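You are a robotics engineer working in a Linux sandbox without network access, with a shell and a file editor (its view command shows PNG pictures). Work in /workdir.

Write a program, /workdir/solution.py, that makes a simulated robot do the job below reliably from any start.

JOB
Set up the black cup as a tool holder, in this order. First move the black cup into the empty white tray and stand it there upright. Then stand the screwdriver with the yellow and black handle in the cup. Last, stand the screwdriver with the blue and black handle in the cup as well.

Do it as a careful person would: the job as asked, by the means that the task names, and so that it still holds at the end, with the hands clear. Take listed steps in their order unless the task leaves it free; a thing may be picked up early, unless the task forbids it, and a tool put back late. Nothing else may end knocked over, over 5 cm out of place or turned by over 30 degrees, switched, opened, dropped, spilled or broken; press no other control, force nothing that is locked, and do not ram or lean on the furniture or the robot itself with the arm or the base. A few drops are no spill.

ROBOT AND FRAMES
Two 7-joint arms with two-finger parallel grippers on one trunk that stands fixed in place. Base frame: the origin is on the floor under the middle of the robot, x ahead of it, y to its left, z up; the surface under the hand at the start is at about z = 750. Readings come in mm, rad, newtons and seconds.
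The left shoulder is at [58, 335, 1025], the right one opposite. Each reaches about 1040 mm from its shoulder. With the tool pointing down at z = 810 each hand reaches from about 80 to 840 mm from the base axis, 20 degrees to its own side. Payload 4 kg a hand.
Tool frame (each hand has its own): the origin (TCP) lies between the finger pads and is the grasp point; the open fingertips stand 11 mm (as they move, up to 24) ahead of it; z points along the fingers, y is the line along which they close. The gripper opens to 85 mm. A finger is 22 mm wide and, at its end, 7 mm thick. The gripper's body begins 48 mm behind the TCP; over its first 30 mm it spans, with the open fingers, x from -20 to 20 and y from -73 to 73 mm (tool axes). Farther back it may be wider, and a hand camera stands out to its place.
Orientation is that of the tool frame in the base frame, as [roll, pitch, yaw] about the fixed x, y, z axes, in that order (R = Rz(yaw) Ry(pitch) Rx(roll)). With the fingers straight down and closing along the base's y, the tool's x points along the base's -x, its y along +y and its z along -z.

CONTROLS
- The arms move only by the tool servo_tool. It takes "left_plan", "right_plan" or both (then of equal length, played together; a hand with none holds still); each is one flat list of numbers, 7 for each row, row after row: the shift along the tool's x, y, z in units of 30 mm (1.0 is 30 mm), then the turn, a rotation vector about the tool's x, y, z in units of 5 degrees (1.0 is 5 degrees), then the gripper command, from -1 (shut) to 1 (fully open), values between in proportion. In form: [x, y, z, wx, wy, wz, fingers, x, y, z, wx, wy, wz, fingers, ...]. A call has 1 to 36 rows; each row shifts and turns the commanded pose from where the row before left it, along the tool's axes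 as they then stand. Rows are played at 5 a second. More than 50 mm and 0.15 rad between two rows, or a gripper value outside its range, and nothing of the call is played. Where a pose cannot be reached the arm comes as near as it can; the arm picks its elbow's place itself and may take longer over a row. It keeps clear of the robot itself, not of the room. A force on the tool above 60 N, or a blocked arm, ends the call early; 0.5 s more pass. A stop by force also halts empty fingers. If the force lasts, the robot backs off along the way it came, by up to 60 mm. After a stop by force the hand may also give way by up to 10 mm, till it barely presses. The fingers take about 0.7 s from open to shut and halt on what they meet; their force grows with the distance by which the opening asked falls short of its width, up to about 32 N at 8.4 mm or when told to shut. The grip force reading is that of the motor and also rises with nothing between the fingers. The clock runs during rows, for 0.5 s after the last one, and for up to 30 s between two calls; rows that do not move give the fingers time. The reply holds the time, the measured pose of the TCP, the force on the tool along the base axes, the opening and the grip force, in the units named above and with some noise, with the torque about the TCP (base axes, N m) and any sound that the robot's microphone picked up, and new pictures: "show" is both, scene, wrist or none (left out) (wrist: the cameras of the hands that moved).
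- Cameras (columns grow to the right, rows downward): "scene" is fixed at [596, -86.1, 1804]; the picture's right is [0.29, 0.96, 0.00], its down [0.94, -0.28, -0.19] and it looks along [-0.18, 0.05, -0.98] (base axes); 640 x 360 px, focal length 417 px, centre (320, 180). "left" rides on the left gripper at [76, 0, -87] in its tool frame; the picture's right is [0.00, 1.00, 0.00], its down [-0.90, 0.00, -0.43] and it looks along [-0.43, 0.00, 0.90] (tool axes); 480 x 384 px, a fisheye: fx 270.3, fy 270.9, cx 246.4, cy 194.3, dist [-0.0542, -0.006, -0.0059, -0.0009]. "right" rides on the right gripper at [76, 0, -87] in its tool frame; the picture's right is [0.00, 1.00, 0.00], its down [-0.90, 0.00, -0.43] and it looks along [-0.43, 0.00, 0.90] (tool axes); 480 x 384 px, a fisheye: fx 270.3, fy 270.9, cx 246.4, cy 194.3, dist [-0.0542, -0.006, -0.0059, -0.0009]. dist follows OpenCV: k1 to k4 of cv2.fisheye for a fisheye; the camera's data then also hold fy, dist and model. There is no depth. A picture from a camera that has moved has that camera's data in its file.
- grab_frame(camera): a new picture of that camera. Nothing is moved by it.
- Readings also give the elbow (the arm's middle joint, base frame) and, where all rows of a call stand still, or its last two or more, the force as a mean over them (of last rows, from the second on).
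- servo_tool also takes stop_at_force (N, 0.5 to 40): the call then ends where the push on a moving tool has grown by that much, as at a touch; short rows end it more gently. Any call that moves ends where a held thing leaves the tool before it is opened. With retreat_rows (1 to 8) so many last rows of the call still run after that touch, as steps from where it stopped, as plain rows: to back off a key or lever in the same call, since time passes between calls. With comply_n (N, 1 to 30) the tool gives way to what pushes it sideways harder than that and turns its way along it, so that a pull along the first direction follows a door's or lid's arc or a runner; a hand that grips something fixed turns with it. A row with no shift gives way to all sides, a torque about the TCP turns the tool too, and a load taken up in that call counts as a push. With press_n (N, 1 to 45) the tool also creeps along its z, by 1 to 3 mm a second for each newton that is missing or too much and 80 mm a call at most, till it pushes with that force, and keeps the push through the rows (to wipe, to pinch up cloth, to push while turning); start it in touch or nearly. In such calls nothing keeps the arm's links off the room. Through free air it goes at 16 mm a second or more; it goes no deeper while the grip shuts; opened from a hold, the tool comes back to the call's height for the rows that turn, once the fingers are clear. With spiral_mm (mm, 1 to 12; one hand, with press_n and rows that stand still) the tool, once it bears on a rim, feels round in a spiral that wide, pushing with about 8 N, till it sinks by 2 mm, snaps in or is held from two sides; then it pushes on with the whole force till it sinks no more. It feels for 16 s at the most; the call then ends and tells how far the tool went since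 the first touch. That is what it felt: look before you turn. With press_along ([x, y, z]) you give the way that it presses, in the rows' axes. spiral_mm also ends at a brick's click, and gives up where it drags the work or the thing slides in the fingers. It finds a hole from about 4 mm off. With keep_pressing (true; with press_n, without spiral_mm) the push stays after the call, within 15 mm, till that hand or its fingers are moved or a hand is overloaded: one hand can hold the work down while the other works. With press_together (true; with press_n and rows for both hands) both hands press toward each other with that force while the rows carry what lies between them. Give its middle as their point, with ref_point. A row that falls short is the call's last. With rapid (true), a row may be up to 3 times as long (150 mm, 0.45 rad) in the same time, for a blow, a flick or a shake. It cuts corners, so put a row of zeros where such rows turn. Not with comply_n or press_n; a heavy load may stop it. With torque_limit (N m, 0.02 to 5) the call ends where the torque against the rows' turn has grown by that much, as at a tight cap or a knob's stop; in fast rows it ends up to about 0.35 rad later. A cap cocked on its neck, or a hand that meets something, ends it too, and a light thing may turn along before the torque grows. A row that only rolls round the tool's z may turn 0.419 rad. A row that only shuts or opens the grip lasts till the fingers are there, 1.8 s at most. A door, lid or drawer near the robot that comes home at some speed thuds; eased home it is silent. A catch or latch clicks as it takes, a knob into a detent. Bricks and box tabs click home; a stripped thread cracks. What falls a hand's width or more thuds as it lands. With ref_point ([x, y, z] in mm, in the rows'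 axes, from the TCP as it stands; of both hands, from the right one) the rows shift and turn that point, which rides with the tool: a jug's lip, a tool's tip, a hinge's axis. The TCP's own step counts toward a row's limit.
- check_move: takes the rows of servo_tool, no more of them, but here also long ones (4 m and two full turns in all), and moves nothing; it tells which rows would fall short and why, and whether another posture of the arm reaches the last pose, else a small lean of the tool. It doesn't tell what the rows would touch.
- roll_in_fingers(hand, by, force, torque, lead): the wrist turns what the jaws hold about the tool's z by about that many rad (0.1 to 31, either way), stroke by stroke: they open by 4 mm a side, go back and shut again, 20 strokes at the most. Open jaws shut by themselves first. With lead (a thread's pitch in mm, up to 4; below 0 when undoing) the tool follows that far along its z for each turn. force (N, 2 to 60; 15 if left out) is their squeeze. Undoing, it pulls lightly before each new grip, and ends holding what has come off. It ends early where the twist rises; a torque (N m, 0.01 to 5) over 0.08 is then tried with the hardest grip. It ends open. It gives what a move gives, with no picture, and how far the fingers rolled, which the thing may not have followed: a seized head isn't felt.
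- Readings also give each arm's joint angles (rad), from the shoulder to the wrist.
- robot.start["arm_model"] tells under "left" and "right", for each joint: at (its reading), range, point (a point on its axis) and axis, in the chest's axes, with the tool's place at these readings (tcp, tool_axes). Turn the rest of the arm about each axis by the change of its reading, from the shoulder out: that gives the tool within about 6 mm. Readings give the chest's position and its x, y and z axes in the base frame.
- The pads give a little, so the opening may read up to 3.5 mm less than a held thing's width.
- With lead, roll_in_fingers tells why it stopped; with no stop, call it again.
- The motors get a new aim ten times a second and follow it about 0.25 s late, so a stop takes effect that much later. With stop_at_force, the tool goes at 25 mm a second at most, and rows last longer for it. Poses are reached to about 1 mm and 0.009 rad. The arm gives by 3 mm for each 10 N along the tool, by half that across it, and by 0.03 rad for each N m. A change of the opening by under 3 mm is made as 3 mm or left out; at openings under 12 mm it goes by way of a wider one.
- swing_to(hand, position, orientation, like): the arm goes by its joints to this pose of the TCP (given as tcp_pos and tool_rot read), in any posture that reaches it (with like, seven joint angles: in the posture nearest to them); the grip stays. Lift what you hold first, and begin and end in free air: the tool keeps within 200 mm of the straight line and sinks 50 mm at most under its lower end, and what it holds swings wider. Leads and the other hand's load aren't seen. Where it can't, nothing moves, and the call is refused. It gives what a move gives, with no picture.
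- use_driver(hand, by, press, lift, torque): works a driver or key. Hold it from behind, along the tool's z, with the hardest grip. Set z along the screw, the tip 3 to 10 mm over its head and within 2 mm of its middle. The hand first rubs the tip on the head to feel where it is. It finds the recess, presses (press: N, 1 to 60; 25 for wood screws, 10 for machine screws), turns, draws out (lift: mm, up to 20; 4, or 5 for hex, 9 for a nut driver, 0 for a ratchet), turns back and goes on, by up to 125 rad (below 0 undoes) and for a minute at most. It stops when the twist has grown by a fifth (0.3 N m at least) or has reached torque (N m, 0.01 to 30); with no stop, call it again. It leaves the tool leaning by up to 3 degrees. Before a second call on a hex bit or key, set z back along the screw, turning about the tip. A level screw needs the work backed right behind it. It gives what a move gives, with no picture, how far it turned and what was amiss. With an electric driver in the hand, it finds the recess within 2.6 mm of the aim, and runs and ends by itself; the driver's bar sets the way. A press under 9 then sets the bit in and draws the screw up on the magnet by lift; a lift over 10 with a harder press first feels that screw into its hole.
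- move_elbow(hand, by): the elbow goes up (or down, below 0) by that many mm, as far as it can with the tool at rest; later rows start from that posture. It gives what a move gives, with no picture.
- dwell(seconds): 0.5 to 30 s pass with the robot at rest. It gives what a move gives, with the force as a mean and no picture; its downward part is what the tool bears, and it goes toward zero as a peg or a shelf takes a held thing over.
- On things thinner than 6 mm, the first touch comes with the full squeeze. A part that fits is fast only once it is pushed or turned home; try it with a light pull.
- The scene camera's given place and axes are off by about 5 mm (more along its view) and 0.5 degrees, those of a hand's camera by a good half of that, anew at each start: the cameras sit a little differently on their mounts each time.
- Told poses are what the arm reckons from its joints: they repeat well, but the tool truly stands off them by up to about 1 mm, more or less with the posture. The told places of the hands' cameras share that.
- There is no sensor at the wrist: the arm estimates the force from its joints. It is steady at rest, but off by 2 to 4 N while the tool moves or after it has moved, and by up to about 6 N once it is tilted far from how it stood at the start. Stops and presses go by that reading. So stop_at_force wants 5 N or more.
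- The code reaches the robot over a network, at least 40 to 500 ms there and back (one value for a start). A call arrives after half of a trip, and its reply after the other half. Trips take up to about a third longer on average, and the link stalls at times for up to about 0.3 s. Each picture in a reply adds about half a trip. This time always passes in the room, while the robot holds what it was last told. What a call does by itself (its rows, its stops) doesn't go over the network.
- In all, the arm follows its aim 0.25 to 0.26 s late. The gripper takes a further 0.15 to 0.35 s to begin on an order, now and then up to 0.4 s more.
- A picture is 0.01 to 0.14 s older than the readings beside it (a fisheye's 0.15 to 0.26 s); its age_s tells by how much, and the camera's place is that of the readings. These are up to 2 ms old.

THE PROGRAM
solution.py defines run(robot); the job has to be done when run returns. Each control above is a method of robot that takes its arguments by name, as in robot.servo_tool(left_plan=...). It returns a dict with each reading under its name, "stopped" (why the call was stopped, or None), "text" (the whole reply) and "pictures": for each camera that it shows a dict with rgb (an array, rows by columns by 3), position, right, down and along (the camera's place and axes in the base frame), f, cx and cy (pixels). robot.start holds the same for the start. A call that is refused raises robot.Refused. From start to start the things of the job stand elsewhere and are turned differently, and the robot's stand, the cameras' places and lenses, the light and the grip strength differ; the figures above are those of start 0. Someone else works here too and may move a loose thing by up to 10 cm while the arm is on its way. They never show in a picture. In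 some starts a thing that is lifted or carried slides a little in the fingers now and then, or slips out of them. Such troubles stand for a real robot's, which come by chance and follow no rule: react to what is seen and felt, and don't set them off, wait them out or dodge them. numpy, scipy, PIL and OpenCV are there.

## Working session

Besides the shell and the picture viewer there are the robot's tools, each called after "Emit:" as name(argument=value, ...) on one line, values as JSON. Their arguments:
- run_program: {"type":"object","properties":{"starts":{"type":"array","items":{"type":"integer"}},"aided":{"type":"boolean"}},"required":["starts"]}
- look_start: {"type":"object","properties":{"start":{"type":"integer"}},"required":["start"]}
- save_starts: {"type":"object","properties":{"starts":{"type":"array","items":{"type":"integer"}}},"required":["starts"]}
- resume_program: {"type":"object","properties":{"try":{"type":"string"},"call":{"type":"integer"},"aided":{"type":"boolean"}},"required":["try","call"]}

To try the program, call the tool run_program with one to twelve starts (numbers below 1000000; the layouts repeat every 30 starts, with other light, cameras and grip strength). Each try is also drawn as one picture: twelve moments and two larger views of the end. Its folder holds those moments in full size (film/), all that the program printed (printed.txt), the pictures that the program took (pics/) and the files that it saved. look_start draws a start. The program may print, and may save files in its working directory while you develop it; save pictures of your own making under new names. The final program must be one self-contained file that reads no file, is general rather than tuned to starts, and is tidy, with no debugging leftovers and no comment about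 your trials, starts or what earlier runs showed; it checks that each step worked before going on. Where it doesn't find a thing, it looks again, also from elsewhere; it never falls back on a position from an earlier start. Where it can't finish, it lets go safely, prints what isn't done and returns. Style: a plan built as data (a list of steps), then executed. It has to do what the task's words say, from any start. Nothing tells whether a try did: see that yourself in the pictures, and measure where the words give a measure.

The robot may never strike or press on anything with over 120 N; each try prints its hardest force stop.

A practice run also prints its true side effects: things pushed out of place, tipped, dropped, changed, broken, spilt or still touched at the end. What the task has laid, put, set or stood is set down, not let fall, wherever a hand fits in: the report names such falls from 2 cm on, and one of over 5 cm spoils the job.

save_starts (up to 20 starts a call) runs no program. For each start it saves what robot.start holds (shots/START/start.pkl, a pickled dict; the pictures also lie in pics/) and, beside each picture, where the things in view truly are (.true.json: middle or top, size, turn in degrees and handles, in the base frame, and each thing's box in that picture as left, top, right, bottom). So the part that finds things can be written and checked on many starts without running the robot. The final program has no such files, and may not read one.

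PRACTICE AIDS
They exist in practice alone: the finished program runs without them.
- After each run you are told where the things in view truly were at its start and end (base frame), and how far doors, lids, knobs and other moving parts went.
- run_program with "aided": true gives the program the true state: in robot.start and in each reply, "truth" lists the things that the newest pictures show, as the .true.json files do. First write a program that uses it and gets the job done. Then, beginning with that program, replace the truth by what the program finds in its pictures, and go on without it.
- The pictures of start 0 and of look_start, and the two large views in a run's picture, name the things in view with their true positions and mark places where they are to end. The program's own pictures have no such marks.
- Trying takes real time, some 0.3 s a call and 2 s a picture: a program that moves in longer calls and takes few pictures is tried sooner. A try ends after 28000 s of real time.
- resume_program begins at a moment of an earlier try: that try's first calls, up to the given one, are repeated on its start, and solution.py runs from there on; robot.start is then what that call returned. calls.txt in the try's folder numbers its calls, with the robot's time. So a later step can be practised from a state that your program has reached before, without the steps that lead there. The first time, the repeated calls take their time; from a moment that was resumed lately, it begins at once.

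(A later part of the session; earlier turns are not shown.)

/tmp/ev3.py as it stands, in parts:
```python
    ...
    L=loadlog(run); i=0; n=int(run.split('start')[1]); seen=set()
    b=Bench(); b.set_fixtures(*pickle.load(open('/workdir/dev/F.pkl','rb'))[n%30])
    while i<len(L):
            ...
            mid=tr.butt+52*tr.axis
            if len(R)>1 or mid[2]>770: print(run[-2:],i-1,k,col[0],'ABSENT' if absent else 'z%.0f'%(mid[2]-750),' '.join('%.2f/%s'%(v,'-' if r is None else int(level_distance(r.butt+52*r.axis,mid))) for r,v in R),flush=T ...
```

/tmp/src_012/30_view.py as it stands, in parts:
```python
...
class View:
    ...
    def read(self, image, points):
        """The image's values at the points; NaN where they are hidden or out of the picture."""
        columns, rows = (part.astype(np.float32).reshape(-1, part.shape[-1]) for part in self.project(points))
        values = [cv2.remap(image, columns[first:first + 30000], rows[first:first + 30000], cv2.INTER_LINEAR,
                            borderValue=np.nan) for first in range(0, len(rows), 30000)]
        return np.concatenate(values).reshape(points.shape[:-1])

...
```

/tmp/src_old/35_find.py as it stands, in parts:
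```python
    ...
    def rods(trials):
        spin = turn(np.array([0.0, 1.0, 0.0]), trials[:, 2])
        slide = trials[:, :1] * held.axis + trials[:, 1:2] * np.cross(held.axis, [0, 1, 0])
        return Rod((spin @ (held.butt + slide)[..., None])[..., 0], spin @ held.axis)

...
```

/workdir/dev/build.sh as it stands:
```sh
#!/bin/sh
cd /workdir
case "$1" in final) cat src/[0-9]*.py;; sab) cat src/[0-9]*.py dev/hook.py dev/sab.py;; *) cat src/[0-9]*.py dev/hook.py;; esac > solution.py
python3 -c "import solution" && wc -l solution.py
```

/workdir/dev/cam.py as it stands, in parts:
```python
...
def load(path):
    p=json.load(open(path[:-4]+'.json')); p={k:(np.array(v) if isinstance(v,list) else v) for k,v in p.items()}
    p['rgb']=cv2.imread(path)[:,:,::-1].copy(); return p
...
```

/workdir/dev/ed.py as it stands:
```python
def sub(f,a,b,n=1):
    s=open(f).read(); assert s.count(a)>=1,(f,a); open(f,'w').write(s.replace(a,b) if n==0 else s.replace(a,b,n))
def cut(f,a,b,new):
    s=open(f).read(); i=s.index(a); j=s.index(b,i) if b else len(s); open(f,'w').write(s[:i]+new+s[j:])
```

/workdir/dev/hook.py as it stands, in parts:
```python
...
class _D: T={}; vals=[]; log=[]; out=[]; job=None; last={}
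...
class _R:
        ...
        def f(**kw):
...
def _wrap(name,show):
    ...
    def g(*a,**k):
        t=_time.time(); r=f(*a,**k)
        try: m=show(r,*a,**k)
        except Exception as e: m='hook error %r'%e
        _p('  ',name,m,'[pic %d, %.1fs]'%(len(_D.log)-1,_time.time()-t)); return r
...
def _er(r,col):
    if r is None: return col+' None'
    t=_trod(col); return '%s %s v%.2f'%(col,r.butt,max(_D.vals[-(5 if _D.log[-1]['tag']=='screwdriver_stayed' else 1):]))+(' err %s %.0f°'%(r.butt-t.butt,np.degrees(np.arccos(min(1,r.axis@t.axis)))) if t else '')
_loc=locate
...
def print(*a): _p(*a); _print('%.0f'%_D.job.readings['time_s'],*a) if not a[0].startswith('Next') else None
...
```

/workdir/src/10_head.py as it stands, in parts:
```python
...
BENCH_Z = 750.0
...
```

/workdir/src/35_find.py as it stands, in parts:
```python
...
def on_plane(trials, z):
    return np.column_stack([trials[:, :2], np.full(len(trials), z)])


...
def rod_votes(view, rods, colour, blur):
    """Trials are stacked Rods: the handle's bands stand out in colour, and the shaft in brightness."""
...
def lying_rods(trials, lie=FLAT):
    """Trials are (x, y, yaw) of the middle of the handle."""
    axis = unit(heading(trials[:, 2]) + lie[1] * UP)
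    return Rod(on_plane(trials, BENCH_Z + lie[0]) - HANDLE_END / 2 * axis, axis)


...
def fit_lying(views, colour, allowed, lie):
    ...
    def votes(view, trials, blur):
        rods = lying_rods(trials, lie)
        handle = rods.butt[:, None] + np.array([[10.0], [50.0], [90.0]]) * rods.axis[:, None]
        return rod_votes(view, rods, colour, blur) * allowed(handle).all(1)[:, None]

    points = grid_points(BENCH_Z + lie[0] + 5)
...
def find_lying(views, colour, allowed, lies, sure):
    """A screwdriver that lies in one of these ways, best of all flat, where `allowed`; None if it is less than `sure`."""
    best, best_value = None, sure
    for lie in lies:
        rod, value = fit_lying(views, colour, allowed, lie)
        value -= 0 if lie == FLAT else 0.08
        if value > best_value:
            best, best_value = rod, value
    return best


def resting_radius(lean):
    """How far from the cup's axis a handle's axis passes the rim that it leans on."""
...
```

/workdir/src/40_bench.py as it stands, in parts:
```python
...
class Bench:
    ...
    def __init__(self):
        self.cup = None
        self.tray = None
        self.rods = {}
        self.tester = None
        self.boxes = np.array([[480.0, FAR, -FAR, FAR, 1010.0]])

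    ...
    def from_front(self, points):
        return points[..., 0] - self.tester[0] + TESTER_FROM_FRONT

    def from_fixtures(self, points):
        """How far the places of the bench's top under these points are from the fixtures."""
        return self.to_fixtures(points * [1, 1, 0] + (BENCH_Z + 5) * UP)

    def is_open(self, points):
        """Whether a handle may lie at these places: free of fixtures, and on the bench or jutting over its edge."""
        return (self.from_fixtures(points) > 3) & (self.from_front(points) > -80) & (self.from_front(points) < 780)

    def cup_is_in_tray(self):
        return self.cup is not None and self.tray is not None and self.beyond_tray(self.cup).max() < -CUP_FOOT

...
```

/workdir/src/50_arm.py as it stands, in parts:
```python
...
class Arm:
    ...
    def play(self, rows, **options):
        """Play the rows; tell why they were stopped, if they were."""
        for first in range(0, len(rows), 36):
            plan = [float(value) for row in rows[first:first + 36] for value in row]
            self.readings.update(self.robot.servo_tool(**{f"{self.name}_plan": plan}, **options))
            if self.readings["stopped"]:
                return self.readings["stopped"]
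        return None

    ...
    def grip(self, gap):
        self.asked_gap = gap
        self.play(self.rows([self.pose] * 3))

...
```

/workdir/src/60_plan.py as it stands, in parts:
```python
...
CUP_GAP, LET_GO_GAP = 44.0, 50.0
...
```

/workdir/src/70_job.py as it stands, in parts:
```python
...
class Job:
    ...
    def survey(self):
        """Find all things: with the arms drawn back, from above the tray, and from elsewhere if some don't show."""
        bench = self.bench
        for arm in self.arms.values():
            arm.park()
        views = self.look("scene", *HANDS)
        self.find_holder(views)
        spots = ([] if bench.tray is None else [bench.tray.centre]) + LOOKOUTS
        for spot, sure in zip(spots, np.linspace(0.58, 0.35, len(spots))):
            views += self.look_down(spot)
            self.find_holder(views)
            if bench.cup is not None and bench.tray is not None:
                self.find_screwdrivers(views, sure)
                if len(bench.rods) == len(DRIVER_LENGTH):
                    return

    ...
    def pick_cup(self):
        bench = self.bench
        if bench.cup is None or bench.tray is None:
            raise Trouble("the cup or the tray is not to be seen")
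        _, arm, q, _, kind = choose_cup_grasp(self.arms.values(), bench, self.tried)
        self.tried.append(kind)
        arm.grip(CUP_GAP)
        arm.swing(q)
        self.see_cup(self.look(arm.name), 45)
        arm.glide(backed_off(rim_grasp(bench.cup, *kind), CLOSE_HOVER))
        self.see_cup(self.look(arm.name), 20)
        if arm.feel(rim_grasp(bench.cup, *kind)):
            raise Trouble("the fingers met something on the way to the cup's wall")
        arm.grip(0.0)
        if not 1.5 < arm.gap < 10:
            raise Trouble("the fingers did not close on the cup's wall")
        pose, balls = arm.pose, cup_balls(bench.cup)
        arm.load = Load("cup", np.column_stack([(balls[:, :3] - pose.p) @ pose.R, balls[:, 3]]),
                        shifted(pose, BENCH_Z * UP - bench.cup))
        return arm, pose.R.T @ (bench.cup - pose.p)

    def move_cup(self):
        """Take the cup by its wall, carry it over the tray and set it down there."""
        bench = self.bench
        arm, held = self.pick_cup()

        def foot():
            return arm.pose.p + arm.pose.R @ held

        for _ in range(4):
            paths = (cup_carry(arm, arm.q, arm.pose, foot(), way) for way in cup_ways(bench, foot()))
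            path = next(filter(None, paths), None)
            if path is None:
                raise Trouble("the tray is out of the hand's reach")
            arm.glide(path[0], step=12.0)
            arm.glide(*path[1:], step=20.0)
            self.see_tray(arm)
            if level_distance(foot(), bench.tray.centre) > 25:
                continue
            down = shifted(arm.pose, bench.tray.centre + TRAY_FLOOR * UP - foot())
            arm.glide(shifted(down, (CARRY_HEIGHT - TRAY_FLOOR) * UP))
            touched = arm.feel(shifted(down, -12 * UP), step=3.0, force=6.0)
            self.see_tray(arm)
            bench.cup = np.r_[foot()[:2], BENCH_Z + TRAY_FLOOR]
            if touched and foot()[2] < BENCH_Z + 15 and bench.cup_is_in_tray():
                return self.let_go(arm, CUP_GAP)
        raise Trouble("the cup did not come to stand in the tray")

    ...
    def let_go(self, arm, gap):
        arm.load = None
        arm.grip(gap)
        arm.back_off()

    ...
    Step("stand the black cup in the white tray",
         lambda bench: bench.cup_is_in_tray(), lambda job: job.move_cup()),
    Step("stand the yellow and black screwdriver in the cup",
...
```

View /tmp/v.png

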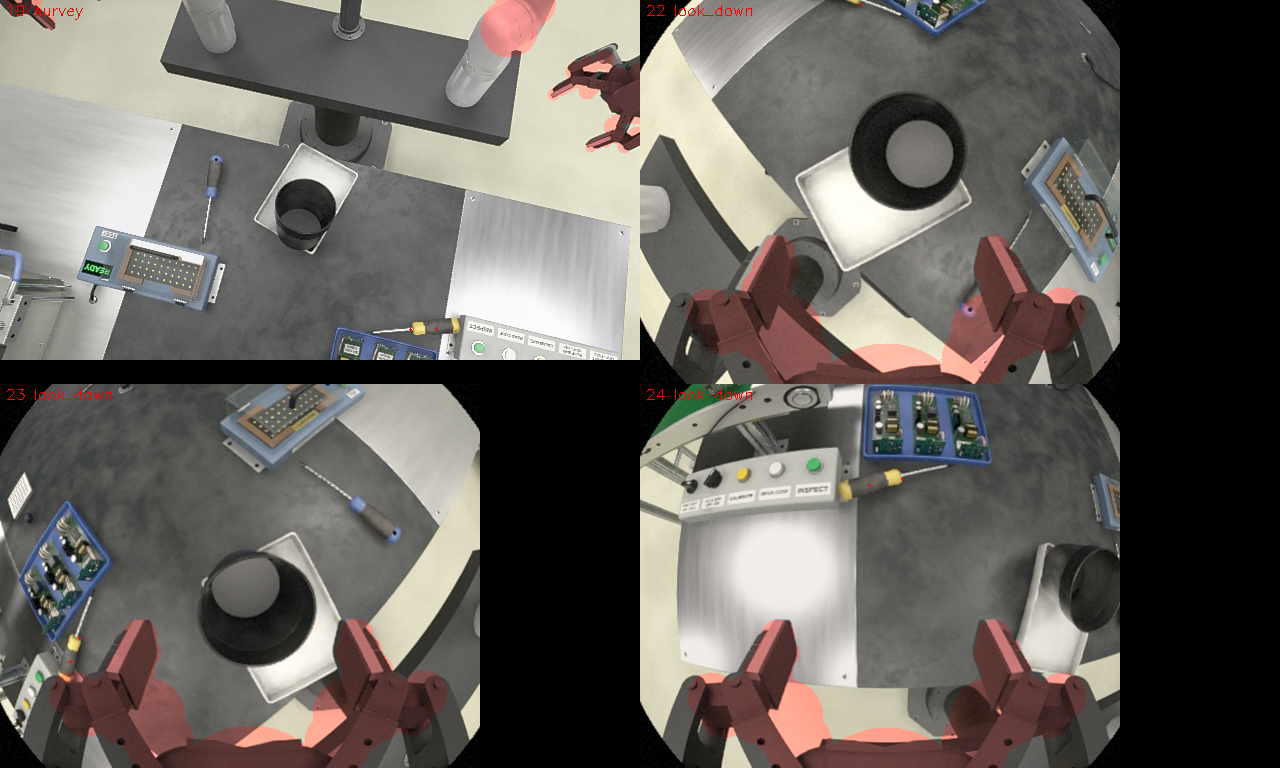

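```bash
cd /workdir/src && python3 - <<'E'
import sys; sys.path.insert(0,'../dev')
from ed import *
sub('35_find.py','''        rods = lying_rods(trials, lie)
        handle = rods.butt[:, None] + np.array([[10.0], [50.0], [90.0]]) * rods.axis[:, None]
        return rod_votes(view, rods, colour, blur) * allowed(handle).all(1)[:, None]
''','''        return rod_votes(view, lying_rods(trials, lie), colour, blur) * allowed(on_plane(trials, BENCH_Z))[:, None]
''')
sub('35_find.py','''            best, best_value = rod, value
    return best
''','''            best, best_value = rod, value
        if best_value > 0.72:
            break
    return best
''')
sub('40_bench.py','(self.from_fixtures(points) > 3) & (self.from_front(points) > -80)','(self.from_fixtures(points) > -5) & (self.from_front(points) > -80)')
sub('40_bench.py','''        self.cup = None
        self.tray = None
''','''        self.cup = None
        self.cup_was_set_down = False
        self.tray = None
''')
sub('70_job.py','''        arm.grip(0.0)
        if not 1.5 < arm.gap < 10:''','''        bench.cup_was_set_down = False
        arm.grip(0.0)
        if not 1.5 < arm.gap < 10:''')
sub('70_job.py','''                return self.let_go(arm, CUP_GAP)''','''                bench.cup_was_set_down = True
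                return self.let_go(arm, CUP_GAP)''')
sub('70_job.py','lambda bench: bench.cup_is_in_tray(), lambda','lambda bench: bench.cup_was_set_down and bench.cup_is_in_tray(), lambda')
sub('../dev/hook.py',"""max(_D.vals[-(5 if _D.log[-1]['tag']=='screwdriver_stayed' else 1):]))""","""max(_D.vals))""")
sub('../dev/hook.py',"t=_time.time(); r=f(*a,**k)","t=_time.time(); _D.vals=[]; r=f(*a,**k)")
E
cd ..; sed -i 's/if R\[0\]\[1\]<0.72: R+=.*/pass/; s/if len(R)>1 or mid/if R[0][1]<0.72 or level_distance(R[0][0].butt+52*R[0][0].axis,mid)>9 or mid/; s/print(run\[-2:\]/(R[0][1] or not absent) and print(run[-2:]/' /tmp/ev3.py; sed -i "s/b.set_fixtures(\*pickle.load(open('\/workdir\/dev\/F.pkl','rb'))\[n%30\])/b.set_fixtures(*pickle.load(open('\/workdir\/dev\/F.pkl','rb'))[n%30])/" /tmp/ev3.py; export OMP_NUM_THREADS=1; time (python3 /tmp/ev3.py 0 '01[5678]*' & python3 /tmp/ev3.py 1 '01[5678]*'; wait) | tr '\n' '|'
```

```text
16 46 3 b ABSENT 0.62/120|23 49 3 b ABSENT 0.49/501|36 3 4 b z15 0.72/2|36 47 3 b ABSENT 0.62/374|44 28 3 y ABSENT 0.30/406|44 40 3 b ABSENT 0.52/321|47 58 3 b ABSENT 0.54/451|49 40 3 b ABSENT 0.58/319|50 3 4 y z15 0.63/6|51 40 3 b ABSENT 0.60/384|50 46 3 b ABSENT 0.52/384|52 3 4 y z15 0.72/6|52 45 3 b ABSENT 0.56/290|48 52 3 b ABSENT 0.47/377|54 40 3 b ABSENT 0.59/306|53 45 3 b ABSENT 0.53/337|56 40 3 b ABSENT 0.56/367|55 27 4 y z14 0.70/5|55 40 3 y ABSENT 0.37/327|55 52 3 b ABSENT 0.51/376|61 74 3 b ABSENT 0.55/319|70 54 4 b z34 0.79/10|68 42 3 y ABSENT 0.23/349|75 28 4 y z34 0.82/7|89 3 4 y z15 0.71/3|68 68 3 b ABSENT 0.59/494|71 74 3 b ABSENT 0.46/313|63 80 7 b ABSENT 0.52/654|81 80 3 b ABSENT 0.59/198|75 58 4 y z46 0.60/10|75 96 3 b ABSENT 0.47/492|89 3 4 y z15 0.72/3|65 47 3 y ABSENT 0.34/527|89 66 3 b ABSENT 0.51/325|65 73 3 y ABSENT 0.40/449|65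 73 3 b ABSENT 0.53/363|78 51 6 y z47 0.24/52|78 51 6 b z49 0.59/10|
real	4m22.613s
user	6m48.142s
sys	1m13.147s
```

```bash
cd /workdir/src && python3 - <<'E'
import sys; sys.path.insert(0,'../dev')
from ed import *
sub('70_job.py','np.linspace(0.58, 0.35, len(spots))','np.linspace(0.68, 0.4, len(spots))')
E
cd ..; dev/build.sh sab
```

```text
1484 solution.py
```

Emit:
run_program(starts=[60,78,70,61,68,82], aided=true)

```text
start 60: the program ran to its end; ended at 884 s after 297 calls; force stops 0; side effects: none; picture: runs/019_start60/film.png
truly, at the start (base frame, mm): cup middle [669.0, -11.0, 813.0], turned -175.0 degrees; parts tray middle [435.0, 6.0, 765.0], turned 73.0 degrees; cross screwdriver middle [506.0, 297.0, 765.0], turned -37.0 degrees; flat screwdriver middle [491.0, -217.0, 765.0], turned 7.0 degrees; tester hood middle [673.0, -265.0, 837.0], turned to -0.0 degrees (shut 0.0, open 92.0); test button middle [655.0, -410.0, 794.0], slid to -0.0 (shut 0.0, open 3.0)
truly, at the end (base frame, mm): cup middle [455.0, 13.0, 817.0], turned -152.0 degrees; parts tray middle [437.0, 12.0, 765.0], turned 75.0 degrees; cross screwdriver middle [415.0, 5.0, 859.0], turned 11.0 degrees; flat screwdriver middle [494.0, 28.0, 865.0], turned -171.0 degrees
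truly, parts that move: tester hood turns from 0 (shut) to 92 (open) degrees: -0 at the start, -0 to -0 on the way, -0 at the end; test button slides from 0 (shut) to 3 (open) mm: -0 at the start, -0 to -0 on the way, -0 at the end; tool drawer slides from 0 (shut) to 380 (open) mm: 0 at the start, 0 to 0 on the way, 0 at the end; inspect button slides from 0 (shut) to 3 (open) mm: -0 at the start, -0 to -0 on the way, -0 at the end; read code button slides from 0 (shut) to 3 (open) mm: -0 at the start, -0 to -0 on the way, -0 at the end; calibrate button slides from 0 (shut) to 3 (open) mm: -0 at the start, -0 to -0 on the way, -0 at the end; blue bar lamp switch turns from -35 (shut) to 35 (open) degrees: 35 at the start, 35 to 35 on the way, 35 at the end; ring light dial turns from -100 (shut) to 100 (open) degrees: 100 at the start, 100 to 100 on the way, 100 at the end
94 Trouble: sabotage.
253 Trouble: sabotage.
443 Trouble: sabotage.
495 Trouble: the blue screwdriver is not where it was.
547 Trouble: the blue screwdriver is not where it was.
599 Trouble: the blue screwdriver is not where it was.
651 Trouble: the blue screwdriver has moved.
715 Trouble: the blue screwdriver needs another grasp.
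884 The job is done.

start 78: the program ran to its end; ended at 668 s after 230 calls; force stops 0; side effects: none; picture: runs/019_start78/film.png
truly, at the start (base frame, mm): cup middle [843.0, 34.0, 813.0], turned -38.0 degrees; parts tray middle [643.0, 65.0, 765.0], turned -177.0 degrees; cross screwdriver middle [519.0, 385.0, 765.0], turned 54.0 degrees; flat screwdriver middle [515.0, -370.0, 765.0], turned 28.0 degrees; tester hood middle [773.0, -215.0, 837.0], turned to -0.0 degrees (shut 0.0, open 92.0)
truly, at the end (base frame, mm): cup middle [665.0, 81.0, 817.0], turned -61.0 degrees; parts tray middle [645.0, 65.0, 765.0], turned -177.0 degrees; cross screwdriver middle [683.0, 38.0, 860.0], turned 77.0 degrees; flat screwdriver middle [623.0, 57.0, 863.0], turned 2.0 degrees
truly, parts that move: tester hood turns from 0 (shut) to 92 (open) degrees: -0 at the start, -0 to -0 on the way, -0 at the end; inspect button slides from 0 (shut) to 3 (open) mm: -0 at the start, -0 to -0 on the way, -0 at the end; read code button slides from 0 (shut) to 3 (open) mm: -0 at the start, -0 to -0 on the way, -0 at the end; calibrate button slides from 0 (shut) to 3 (open) mm: -0 at the start, -0 to -0 on the way, -0 at the end; blue bar lamp switch turns from -35 (shut) to 35 (open) degrees: 35 at the start, 35 to 35 on the way, 35 at the end; tool drawer slides from 0 (shut) to 380 (open) mm: 0 at the start, 0 to 0 on the way, 0 at the end; test button slides from 0 (shut) to 3 (open) mm: -0 at the start, -0 to -0 on the way, -0 at the end; stock cupboard door turns from 0 (shut) to 110 (open) degrees: 0 at the start, 0 to 0 on the way, 0 at the end
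89 Trouble: sabotage.
230 Trouble: sabotage.
389 Trouble: the blue screwdriver has moved.
475 Trouble: sabotage.
539 Trouble: the right hand did not arrive (stopped in row 5 (right hand): the held thing left the tool; the commanded pose is now the measured one).
668 The job is done.

start 70: the program ran to its end; ended at 2331 s after 546 calls; force stops 0; side effects: black cup tipped; black cup was dropped, not set down; picture: runs/019_start70/film.png
truly, at the start (base frame, mm): cup middle [991.0, 29.0, 813.0], turned 57.0 degrees; parts tray middle [600.0, 2.0, 765.0], turned -90.0 degrees; cross screwdriver middle [474.0, 311.0, 765.0], turned -93.0 degrees; flat screwdriver middle [626.0, -184.0, 765.0], turned -138.0 degrees
truly, at the end (base frame, mm): cup middle [860.0, -54.0, 810.0], turned 90.0 degrees; parts tray middle [600.0, 2.0, 765.0], turned -90.0 degrees; cross screwdriver middle [474.0, 311.0, 765.0], turned -93.0 degrees; flat screwdriver middle [626.0, -184.0, 765.0], turned -138.0 degrees
truly, parts that move: tester hood turns from 0 (shut) to 92 (open) degrees: -0 at the start, -0 to -0 on the way, -0 at the end; test button slides from 0 (shut) to 3 (open) mm: -0 at the start, -0 to -0 on the way, -0 at the end; inspect button slides from 0 (shut) to 3 (open) mm: -0 at the start, -0 to -0 on the way, -0 at the end; read code button slides from 0 (shut) to 3 (open) mm: -0 at the start, -0 to -0 on the way, -0 at the end; calibrate button slides from 0 (shut) to 3 (open) mm: -0 at the start, -0 to -0 on the way, -0 at the end; tool drawer slides from 0 (shut) to 380 (open) mm: 0 at the start, 0 to 0 on the way, 0 at the end; blue bar lamp switch turns from -35 (shut) to 35 (open) degrees: 35 at the start, 35 to 35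 on the way, 35 at the end; ring light dial turns from -100 (shut) to 100 (open) degrees: 100 at the start, 100 to 100 on the way, 100 at the end
88 Trouble: sabotage.
216 Trouble: the cup or the tray is not to be seen.
352 Trouble: the cup or the tray is not to be seen.
488 Trouble: the cup or the tray is not to be seen.
626 Trouble: the cup or the tray is not to be seen.
766 Trouble: the cup or the tray is not to be seen.
903 Trouble: the cup or the tray is not to be seen.
1037 Trouble: the cup or the tray is not to be seen.
1170 Trouble: the cup or the tray is not to be seen.
1301 Trouble: the cup or the tray is not to be seen.
1432 Trouble: the cup or the tray is not to be seen.
1567 Trouble: the cup or the tray is not to be seen.
1681 Trouble: the cup or the tray is not to be seen.
1801 Trouble: the cup or the tray is not to be seen.
1921 Trouble: the cup or the tray is not to be seen.
2024 Trouble: the cup or the tray is not to be seen.
2127 Trouble: the cup or the tray is not to be seen.
2229 Trouble: the cup or the tray is not to be seen.
2331 Not done: stand the black cup in the white tray; stand the yellow and black screwdriver in the cup; stand the blue and black screwdriver in the cup.

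start 61: the program ran to its end; ended at 1876 s after 541 calls; force stops 0; side effects: black cup tipped; picture: runs/019_start61/film.png
truly, at the start (base frame, mm): cup middle [991.0, -98.0, 813.0], turned 165.0 degrees; parts tray middle [489.0, 140.0, 765.0], turned -10.0 degrees; cross screwdriver middle [622.0, 240.0, 765.0], turned -90.0 degrees; flat screwdriver middle [482.0, -211.0, 765.0], turned 60.0 degrees; tester hood middle [723.0, -265.0, 837.0], turned to -0.0 degrees (shut 0.0, open 92.0)
truly, at the end (base frame, mm): cup middle [483.0, 394.0, 809.0], turned 110.0 degrees; parts tray middle [495.0, 141.0, 765.0], turned -9.0 degrees; cross screwdriver middle [547.0, 423.0, 759.0], turned -159.0 degrees; flat screwdriver middle [536.0, -243.0, 765.0], turned 90.0 degrees
truly, parts that move: tester hood turns from 0 (shut) to 92 (open) degrees: -0 at the start, -0 to -0 on the way, -0 at the end; test button slides from 0 (shut) to 3 (open) mm: -0 at the start, -0 to -0 on the way, -0 at the end; back belt switch turns from -50 (shut) to 50 (open) degrees: 0 at the start, 0 to 0 on the way, 0 at the end; belt speed dial turns from -90 (shut) to 90 (open) degrees: 0 at the start, 0 to 0 on the way, 0 at the end; tool drawer slides from 0 (shut) to 380 (open) mm: 0 at the start, 0 to 0 on the way, 0 at the end; inspect button slides from 0 (shut) to 3 (open) mm: -0 at the start, -0 to -0 on the way, -0 at the end; read code button slides from 0 (shut) to 3 (open) mm: -0 at the start, -0 to -0 on the way, -0 at the end; calibrate button slides from 0 (shut) to 3 (open) mm: -0 at the start, -0 to -0 on the way, -0 at the end
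96 Trouble: sabotage.
227 Trouble: the left hand did not arrive (stopped in row 6 (left hand): the held thing left the tool; the commanded pose is now the measured one).
317 Trouble: sabotage.
380 Trouble: the yellow screwdriver needs another grasp.
564 Trouble: the blue screwdriver has moved.
649 Trouble: sabotage.
789 Trouble: the blue screwdriver did not reach the cup's floor.
887 Trouble: the cup is not where it was.
903 Trouble: the right hand lost what it held.
1031 Trouble: the cup or the tray is not to be seen.
1173 Trouble: the cup or the tray is not to be seen.
1304 Trouble: the cup or the tray is not to be seen.
1431 Trouble: the cup or the tray is not to be seen.
1548 Trouble: the cup or the tray is not to be seen.
1669 Trouble: the cup or the tray is not to be seen.
1774 Trouble: the cup or the tray is not to be seen.
1876 Not done: stand the black cup in the white tray; stand the blue and black screwdriver in the cup.

start 68: the program ran to its end; ended at 555 s after 188 calls; force stops 0; side effects: none; picture: runs/019_start68/film.png
truly, at the start (base frame, mm): cup middle [918.0, -22.0, 813.0], turned -82.0 degrees; parts tray middle [503.0, 15.0, 765.0], turned 20.0 degrees; cross screwdriver middle [549.0, 267.0, 765.0], turned -116.0 degrees; flat screwdriver middle [571.0, -266.0, 765.0], turned -133.0 degrees; tester hood middle [723.0, -215.0, 837.0], turned to -0.0 degrees (shut 0.0, open 92.0); test button middle [705.0, -360.0, 794.0], slid to -0.0 (shut 0.0, open 3.0)
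truly, at the end (base frame, mm): cup middle [500.0, 14.0, 817.0], turned -23.0 degrees; parts tray middle [509.0, 16.0, 765.0], turned 20.0 degrees; cross screwdriver middle [484.0, -26.0, 860.0], turned 82.0 degrees; flat screwdriver middle [544.0, -1.0, 864.0], turned -169.0 degrees
truly, parts that move: tester hood turns from 0 (shut) to 92 (open) degrees: -0 at the start, -0 to -0 on the way, -0 at the end; test button slides from 0 (shut) to 3 (open) mm: -0 at the start, -0 to -0 on the way, -0 at the end; main switch turns from 0 (shut) to 90 (open) degrees: 90 at the start, 90 to 90 on the way, 90 at the end; belt speed dial turns from -90 (shut) to 90 (open) degrees: 0 at the start, 0 to 0 on the way, 0 at the end; tool drawer slides from 0 (shut) to 380 (open) mm: 0 at the start, 0 to 0 on the way, 0 at the end; inspect button slides from 0 (shut) to 3 (open) mm: -0 at the start, -0 to -0 on the way, -0 at the end; read code button slides from 0 (shut) to 3 (open) mm: -0 at the start, -0 to -0 on the way, -0 at the end; calibrate button slides from 0 (shut) to 3 (open) mm: -0 at the start, -0 to -0 on the way, -0 at the end
94 Trouble: sabotage.
246 Trouble: sabotage.
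431 Trouble: sabotage.
555 The job is done.

start 82: the program ran to its end; ended at 3127 s after 552 calls; force stops 0; side effects: screwdriver was dropped, not set down; picture: runs/019_start82/film.png
truly, at the start (base frame, mm): cup middle [886.0, -234.0, 813.0], turned 58.0 degrees; parts tray middle [433.0, -81.0, 765.0], turned 89.0 degrees; cross screwdriver middle [425.0, 305.0, 765.0], turned 111.0 degrees; flat screwdriver middle [502.0, -437.0, 765.0], turned 15.0 degrees; tester hood middle [673.0, -315.0, 837.0], turned to -0.0 degrees (shut 0.0, open 92.0)
truly, at the end (base frame, mm): cup middle [475.0, -91.0, 817.0], turned 98.0 degrees; parts tray middle [450.0, -83.0, 765.0], turned 85.0 degrees; cross screwdriver middle [122.0, 178.0, 58.0], turned -35.0 degrees; flat screwdriver middle [502.0, -437.0, 765.0], turned 15.0 degrees
truly, parts that move: tester hood turns from 0 (shut) to 92 (open) degrees: -0 at the start, -0 to -0 on the way, -0 at the end; inspect button slides from 0 (shut) to 3 (open) mm: -0 at the start, -0 to -0 on the way, -0 at the end; read code button slides from 0 (shut) to 3 (open) mm: -0 at the start, -0 to -0 on the way, -0 at the end; test button slides from 0 (shut) to 3 (open) mm: -0 at the start, -0 to -0 on the way, -0 at the end; belt speed dial turns from -90 (shut) to 90 (open) degrees: 0 at the start, 0 to 0 on the way, 0 at the end; tool drawer slides from 0 (shut) to 380 (open) mm: 0 at the start, 0 to 0 on the way, 0 at the end; calibrate button slides from 0 (shut) to 3 (open) mm: -0 at the start, -0 to -0 on the way, -0 at the end; blue bar lamp switch turns from -35 (shut) to 35 (open) degrees: 35 at the start, 35 to 35 on the way, 35 at the end
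91 Trouble: sabotage.
232 Trouble: the right arm was stopped (stopped (right hand): the held thing left the tool; the commanded pose is now the measured one).
441 Trouble: the yellow screwdriver is not to be seen.
669 Trouble: the yellow screwdriver is not to be seen.
889 Trouble: the yellow screwdriver is not to be seen.
1107 Trouble: the yellow screwdriver is not to be seen.
1335 Trouble: the yellow screwdriver is not to be seen.
1561 Trouble: the yellow screwdriver is not to be seen.
1736 Trouble: the yellow screwdriver is not to be seen.
1925 Trouble: the yellow screwdriver is not to be seen.
2095 Trouble: the yellow screwdriver is not to be seen.
2242 Trouble: the yellow screwdriver is not to be seen.
2392 Trouble: the yellow screwdriver is not to be seen.
2535 Trouble: the yellow screwdriver is not to be seen.
2680 Trouble: the yellow screwdriver is not to be seen.
2822 Trouble: the yellow screwdriver is not to be seen.
2976 Trouble: the yellow screwdriver is not to be seen.
3126 Not done: stand the yellow and black screwdriver in the cup; stand the blue and black screwdriver in the cup.
```

```bash
cd /workdir && f(){ awk -v a=$2 -v b=$3 '$1>=a && $1<=b' runs/019_start$1/log.txt | grep -v "find_tray\|find_standing.*None" | sed 's/ \+/ /g;s/screwdriver//;s/\[pic/[/;s/servo_tool//' | cut -c1-125; echo; }; f 61 680 910; f 82 170 236; f 70 75 90
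```

```text
 682.4 find_cup [508. 167. 750.] err [-8. 8.] v0.55 [ 65, 1.8s]
 682.4 find_standing yellow [577. 200.5 928.8] v0.59 err [ 25.8 7.9 -23.9] 15° [ 65, 0.4s]
 682.4 find_lying blue [ 592. -242.6 766.8] v0.87 err [-0.7 -2.8 1.8] 2° [ 65, 6.3s]
 682.4 Next: stand the blue and black  in the cup.
 682.4 choose_grasp right s42 g56 b15 w-1 r-12 c3.4 [ 65, 17.0s]
 714.5 find_lying blue [ 595.3 -243.6 766.8] v0.79 err [ 2.6 -3.8 1.8] 2° [ 66, 0.4s]
 716.2 find_lying blue [ 597.1 -243.1 766.8] v0.77 err [ 4.3 -3.3 1.8] 3° [ 67, 0.4s]
 716.2 #231  right [ 577.5 -211.5 784.5] gap 56.3 F [0.9, 0.4, 0.3] 
 723.6 find_slide assumed (40 0 9 165°) slide 4 true (36 1 12 167°) [ 68, 0.1s]
 729.8 REFUSED swing_to it found no way there; nothing moved {'hand': 'right', 'position': [498.65756878215893, 93.6307492957
 737.3 find_slide assumed (40 0 9 165°) slide 3 true (37 0 11 164°) [ 69, 0.1s]
 737.3 find_cup [496.8 157.6 754. ] err [-19.2 -1.4] v0.67 [ 71, 0.3s]
 739.4 #243  right [ 496.5 155.2 1019.3] gap 33.7 F [1.1, 2.9, -0.1] 
 742.6 find_cup [497.2 158.4 754. ] err [-18.8 -2.6] v0.65 [ 73, 0.4s]
 742.6 TRUTH cup [516.0, 155.0, 828.0] yaw -138.0 tilt 17
 742.6 TRUTH cross  [522.0, 172.0, 856.0] yaw -167.0 tilt 86
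 742.6 #246  right [512.7 138.7 955.5] gap 33.7 F [2.0, 2.4, 1.4] stopped in row 27 (right hand): the force on the tool chang
 749.7 TRUTH cup [516.0, 160.0, 828.0] yaw -139.0 tilt 18
 749.7 TRUTH cross  [521.0, 178.0, 856.0] yaw -156.0 tilt 80
 752.5 find_slide assumed (40 0 9 165°) slide 2 true (36 -0 12 164°) [ 74, 0.0s]
 752.5 find_slide assumed (40 0 9 165°) slide 3 true (36 -0 12 164°) [ 75, 0.1s]
 752.5 find_cup [496.7 157.8 754. ] err [-19.3 -2.2] v0.67 [ 77, 0.4s]
 756.5 #253  right [ 496.1 155.1 1018.7] gap 33.7 F [1.5, 2.5, 0.7] 
 759.7 find_cup [497.6 158.2 754. ] err [-17.4 -2.8] v0.65 [ 79, 0.4s]
 759.7 TRUTH cross  [522.0, 171.0, 856.0] yaw -167.0 tilt 84
 759.7 #256  right [512.9 138.9 957.6] gap 33.2 F [1.9, 3.5, 1.1] stopped in row 28 (right hand): the force on the tool chang
 766.9 TRUTH cross  [521.0, 178.0, 856.0] yaw -157.0 tilt 79
 769.7 find_slide assumed (40 0 9 165°) slide 4 true (35 -1 13 164°) [ 80, 0.1s]
 774.1 find_slide assumed (40 0 9 165°) slide 4 true (35 -1 13 164°) [ 81, 0.1s]
 774.1 find_cup [496.9 157.9 754. ] err [-18.1 -2.1] v0.67 [ 83, 0.7s]
 776.2 #264  right [ 495.8 155.6 1019.3] gap 33.2 F [1.5, 2.4, -0.2] 
 779.5 find_cup [499.7 158.4 754. ] err [-15.3 -2.6] v0.64 [ 85, 0.3s]
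 779.5 TRUTH cross  [521.0, 170.0, 856.0] yaw -169.0 tilt 84
 779.5 #267  right [512.3 137.3 959.1] gap 33.2 F [1.0, 2.0, 1.7] stopped in row 26 (right hand): the force on the tool chang
 786.2 TRUTH cross  [520.0, 177.0, 856.0] yaw -158.0 tilt 78
 789.0 Trouble: the blue  did not reach the cup's floor.
 798.7 REFUSED swing_to it found no way there; nothing moved {'hand': 'right', 'position': [512.3334499961098, -314.696807596
 803.1 #274  right [ 522.9 -314. 790.5] gap 33.2 F [1.2, 0.8, -0.8] stopped in row 25 (right hand): the force on the tool cha
 808.7 let_go right [ 522.9 -314. 790.5] blue
 808.7 TRUTH flat  [521.0, -234.0, 765.0] yaw 88.0 tilt 0
 819.1 find_cup [492.8 158.6 750. ] err [-22.2 -1.4] v0.65 [ 88, 1.3s]
 836.2 find_cup [506.7 168.7 750. ] err [-8.3 8.7] v0.67 [ 89, 1.9s]
 836.2 find_standing yellow [576.7 199.3 928.6] v0.60 err [ 24.3 7.9 -23. ] 13° [ 89, 0.4s]
 836.2 find_lying blue [ 515.6 -345.5 766.8] v0.87 err [-1.6 -4.6 1.8] 2° [ 89, 6.1s]
 836.2 Next: stand the blue and black  in the cup.
 836.2 choose_grasp right s42 g56 b28 w-1 r0 c2.6 [ 89, 17.5s]
 867.9 find_lying blue [ 519.5 -344.8 766.8] v0.77 err [ 2.2 -3.8 1.8] 2° [ 90, 0.3s]
 869.5 find_lying blue [ 518.2 -346.1 766.8] v0.73 err [ 0.9 -5.1 1.8] 2° [ 91, 0.4s]
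 869.5 #293  right [ 519.7 -310.4 779.3] gap 56.1 F [1.3, 0.0, 1.2] 
 876.8 find_slide assumed (38 0 -4 152°) slide 10 true (33 -1 1 155°) [ 92, 0.1s]
 884.3 TRUTH cup [585.0, 260.0, 835.0] yaw 125.0 tilt 100
 884.3 TRUTH cross  [608.0, 285.0, 784.0] yaw -139.0 tilt 23
 887.1 TRUTH cup [572.0, 285.0, 827.0] yaw 129.0 tilt 102
 887.1 TRUTH cross  [609.0, 297.0, 781.0] yaw -144.0 tilt 31
 887.1 find_slide assumed (38 0 -4 152°) slide 9 true (34 -1 -0 154°) [ 93, 0.1s]
 887.1 TRUTH cup [513.0, 341.0, 810.0] yaw 115.0 tilt 83
 887.1 TRUTH cross  [560.0, 360.0, 770.0] yaw -155.0 tilt 60
 887.1 TRUTH cup [493.0, 379.0, 809.0] yaw 114.0 tilt 83
 887.1 TRUTH cross  [543.0, 410.0, 769.0] yaw -170.0 tilt 111
 887.1 find_cup None v0.00 [ 95, 0.4s]
 887.1 Trouble: the cup is not where it was.
 887.1 TRUTH cup [482.0, 395.0, 810.0] yaw 109.0 tilt 83
 887.1 TRUTH cross  [547.0, 424.0, 759.0] yaw -159.0 tilt 157
 899.9 #307  right [ 532.1 -316.8 819.9] gap 0.0 F [0.9, 0.0, 2.0] stopped in row 12 (right hand): the held thing left the to
 902.6 Trouble: the right hand lost what it held.
 903.9 let_go right [ 532.2 -316.8 819.8] blue
 903.9 TRUTH flat  [536.0, -243.0, 765.0] yaw 90.0 tilt 22

 184.8 find_cup [473.2 -89.7 750. ] err [-1.8 1.3] v0.87 [ 21, 4.4s]
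 184.8 find_lying yellow [465.7 203.1 766.8] v0.74 err [ 4.1 -6.6 1.8] 2° [ 21, 7.0s]
 184.8 find_lying blue [ 402.8 -466.4 766.8] v0.88 err [ 4.1 -1.7 1.8] 2° [ 21, 10.6s]
 184.8 Next: stand the yellow and black  in the cup.
 184.8 choose_grasp right s42 g56 b45 w1 r0 c1.0 [ 21, 8.7s]
 216.7 find_lying yellow [460.6 208.6 766.8] v0.74 err [-1. -1.2 1.8] 2° [ 22, 0.7s]
 218.5 find_lying yellow [461.8 208. 766.8] v0.75 err [ 0.3 -1.8 1.8] 2° [ 23, 0.7s]
 218.5 #79  right [452.1 236.5 778.2] gap 56.4 F [1.8, 0.9, 1.0] 
 225.9 find_slide assumed (-30 -0 -12 45°) slide -1 true (-31 -2 -9 43°) [ 24, 0.1s]
 225.9 #83 swing_to right [435.9 199.4 920. ] gap 0.0 F [1.8, -0.3, -0.4] stopped (right hand): the held thing left the tool;
 231.7 Trouble: the right arm was stopped (stopped (right hand): the held thing left the tool; the commanded pose is now the 
 233.1 let_go right [435.7 198.6 916.4] yellow
 233.1 TRUTH cross  [126.0, 138.0, 58.0] yaw -36.0 tilt 100

 83.8 SABOTAGE cup [752.2 70.4 942.1]
 83.8 TRUTH cup [861.0, -31.0, 810.0] yaw 90.0 tilt 83
 85.8 TRUTH cup [860.0, -54.0, 810.0] yaw 90.0 tilt 83
 87.6 Trouble: sabotage.
```

```bash
cd /workdir && f(){ awk -v a=$2 -v b=$3 '$1>=a && $1<=b' runs/019_start$1/log.txt | grep -v "find_tray\|find_standing.*None\|find_lying" | sed 's/ \+/ /g;s/screwdriver//;s/\[pic/[/;s/servo_tool//' | cut -c1-125; echo; }; f 61 88 200;  grep "TRUTH cup\|TRUTH parts\|SABOT" runs/019_start61/log.txt | head -14 | cut -c1-90; cat > /tmp/d1.py <<'E'
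import re,glob,pickle,numpy as np
F=pickle.load(open('/workdir/dev/F.pkl','rb')); R=[]
num=r'\[\s*(-?[\d.]+),?\s+(-?[\d.]+),?\s+(-?[\d.]+)\s*\]'
for f in sorted(glob.glob('/workdir/runs/01[1-9]*/log.txt')):
    L=open(f).read().split('\n'); n=int(f.split('start')[1].split('/')[0])%30; edge=F[n][0][0]-365
    for i,l in enumerate(L):
        if ('SABOTAGE' in l and 'cup' not in l) or ('held thing' in l and '#' in l):
            m=re.search(num,l); p=np.array(m.groups(),float); T=[x for x in L[i:i+7] if re.search('TRUTH (cross|flat)',x)]
            if T:
                q=np.array(re.search(num,T[-1]).groups(),float); R.append((p[2],p[0]-edge,q[0]-edge,q[2]<700,'SAB' in l))
R=np.array(sorted(R))
for lo,hi in((0,890),(890,930),(930,1100)):
    r=R[(R[:,0]>=lo)&(R[:,0]<hi)]; print(lo,len(r),' '.join('%d>%s'%(a[1],'FLOOR' if a[3] else '%d'%a[2]) for a in r[r[:,1].argsort()]))
E
python3 /tmp/d1.py
```

```text
 92.0 SABOTAGE cup [577.8 65.2 939.3]
 92.0 TRUTH cup [520.0, 112.0, 830.0] yaw -138.0 tilt 22
 96.0 Trouble: sabotage.
 106.8 find_cup [497.4 103.5 750. ] err [-22.6 -8.5] v0.61 [ 8, 1.2s]
 122.7 find_cup [509.8 115.8 750. ] err [-10.2 3.8] v0.71 [ 9, 1.9s]
 122.7 Next: stand the black cup in the white tray.
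 122.7 choose_cup_grasp left [105. 0.] c0.1 [ 9, 3.5s]
 142.9 find_cup [503.1 106.2 754. ] err [-16.9 -5.8] v0.62 [ 10, 0.2s]
 144.3 find_cup [505. 106.4 754. ] err [-15. -5.6] v0.53 [ 11, 0.1s]
 144.3 #44  left [489.5 166.6 873.1] gap 44.4 F [-0.2, 1.6, 0.1] 
 147.4 TRUTH cup [520.0, 103.0, 833.0] yaw -140.0 tilt 22
 149.5 TRUTH parts tray [493.0, 139.0, 765.0] yaw -9.0 tilt 0
 155.0 #52  left [480. 202.8 881. ] gap 4.8 F [0.4, 1.4, -0.6] stopped in row 20 (left hand): the force on the tool changed b
 159.7 let_go left [480. 202.8 881. ] cup
 159.7 TRUTH cup [516.0, 154.0, 828.0] yaw -138.0 tilt 17
 173.4 find_cup [495.3 150.8 750. ] err [-20.7 -3.2] v0.65 [ 20, 2.2s]
 190.2 find_cup [508.2 159.1 750. ] err [-7.8 5.1] v0.74 [ 21, 4.1s]
 190.2 Next: stand the yellow and black  in the cup.
 190.2 choose_grasp left s42 g56 b15 w-1 r0 c2.4 [ 21, 12.1s]

   0.0    TRUTH cup [991.0, -98.0, 813.0] yaw 165.0 tilt 0
   0.0    TRUTH parts tray [489.0, 140.0, 765.0] yaw -10.0 tilt 0
  92.0    SABOTAGE cup [577.8  65.2 939.3]
  92.0    TRUTH cup [520.0, 112.0, 830.0] yaw -138.0 tilt 22
 147.4    TRUTH cup [520.0, 103.0, 833.0] yaw -140.0 tilt 22
 149.5    TRUTH parts tray [493.0, 139.0, 765.0] yaw -9.0 tilt 0
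 159.7    TRUTH cup [516.0, 154.0, 828.0] yaw -138.0 tilt 17
 313.6    SABOTAGE yellow [607.5 288.7 943.3]
 480.3    TRUTH cup [515.0, 159.0, 829.0] yaw -138.0 tilt 18
 645.6    SABOTAGE blue [ 535.8 -127.7  974.5]
 742.6    TRUTH cup [516.0, 155.0, 828.0] yaw -138.0 tilt 17
 749.7    TRUTH cup [516.0, 160.0, 828.0] yaw -139.0 tilt 18
 884.3    TRUTH cup [585.0, 260.0, 835.0] yaw 125.0 tilt 100
 887.1    TRUTH cup [572.0, 285.0, 827.0] yaw 129.0 tilt 102
0 18 14>84 21>82 22>48 30>108 126>168 129>126 154>122 164>170 171>175 178>175 179>257 191>160 202>204 205>183 210>148 253>208 257>260 260>247
890 24 95>169 97>158 102>155 103>156 107>135 110>FLOOR 117>81 118>179 122>85 125>177 126>FLOOR 127>92 127>115 133>189 152>180 166>287 183>175 198>185 199>161 203>139 214>223 216>142 220>177 237>164
930 30 35>FLOOR 66>121 97>170 131>183 136>299 137>139 140>277 144>207 153>123 159>241 162>208 169>183 174>158 174>186 193>138 194>209 197>169 203>188 212>197 221>266 222>113 225>353 231>286 234>155 246>328 248>236 250>168 255>239 257>197 343>352
```

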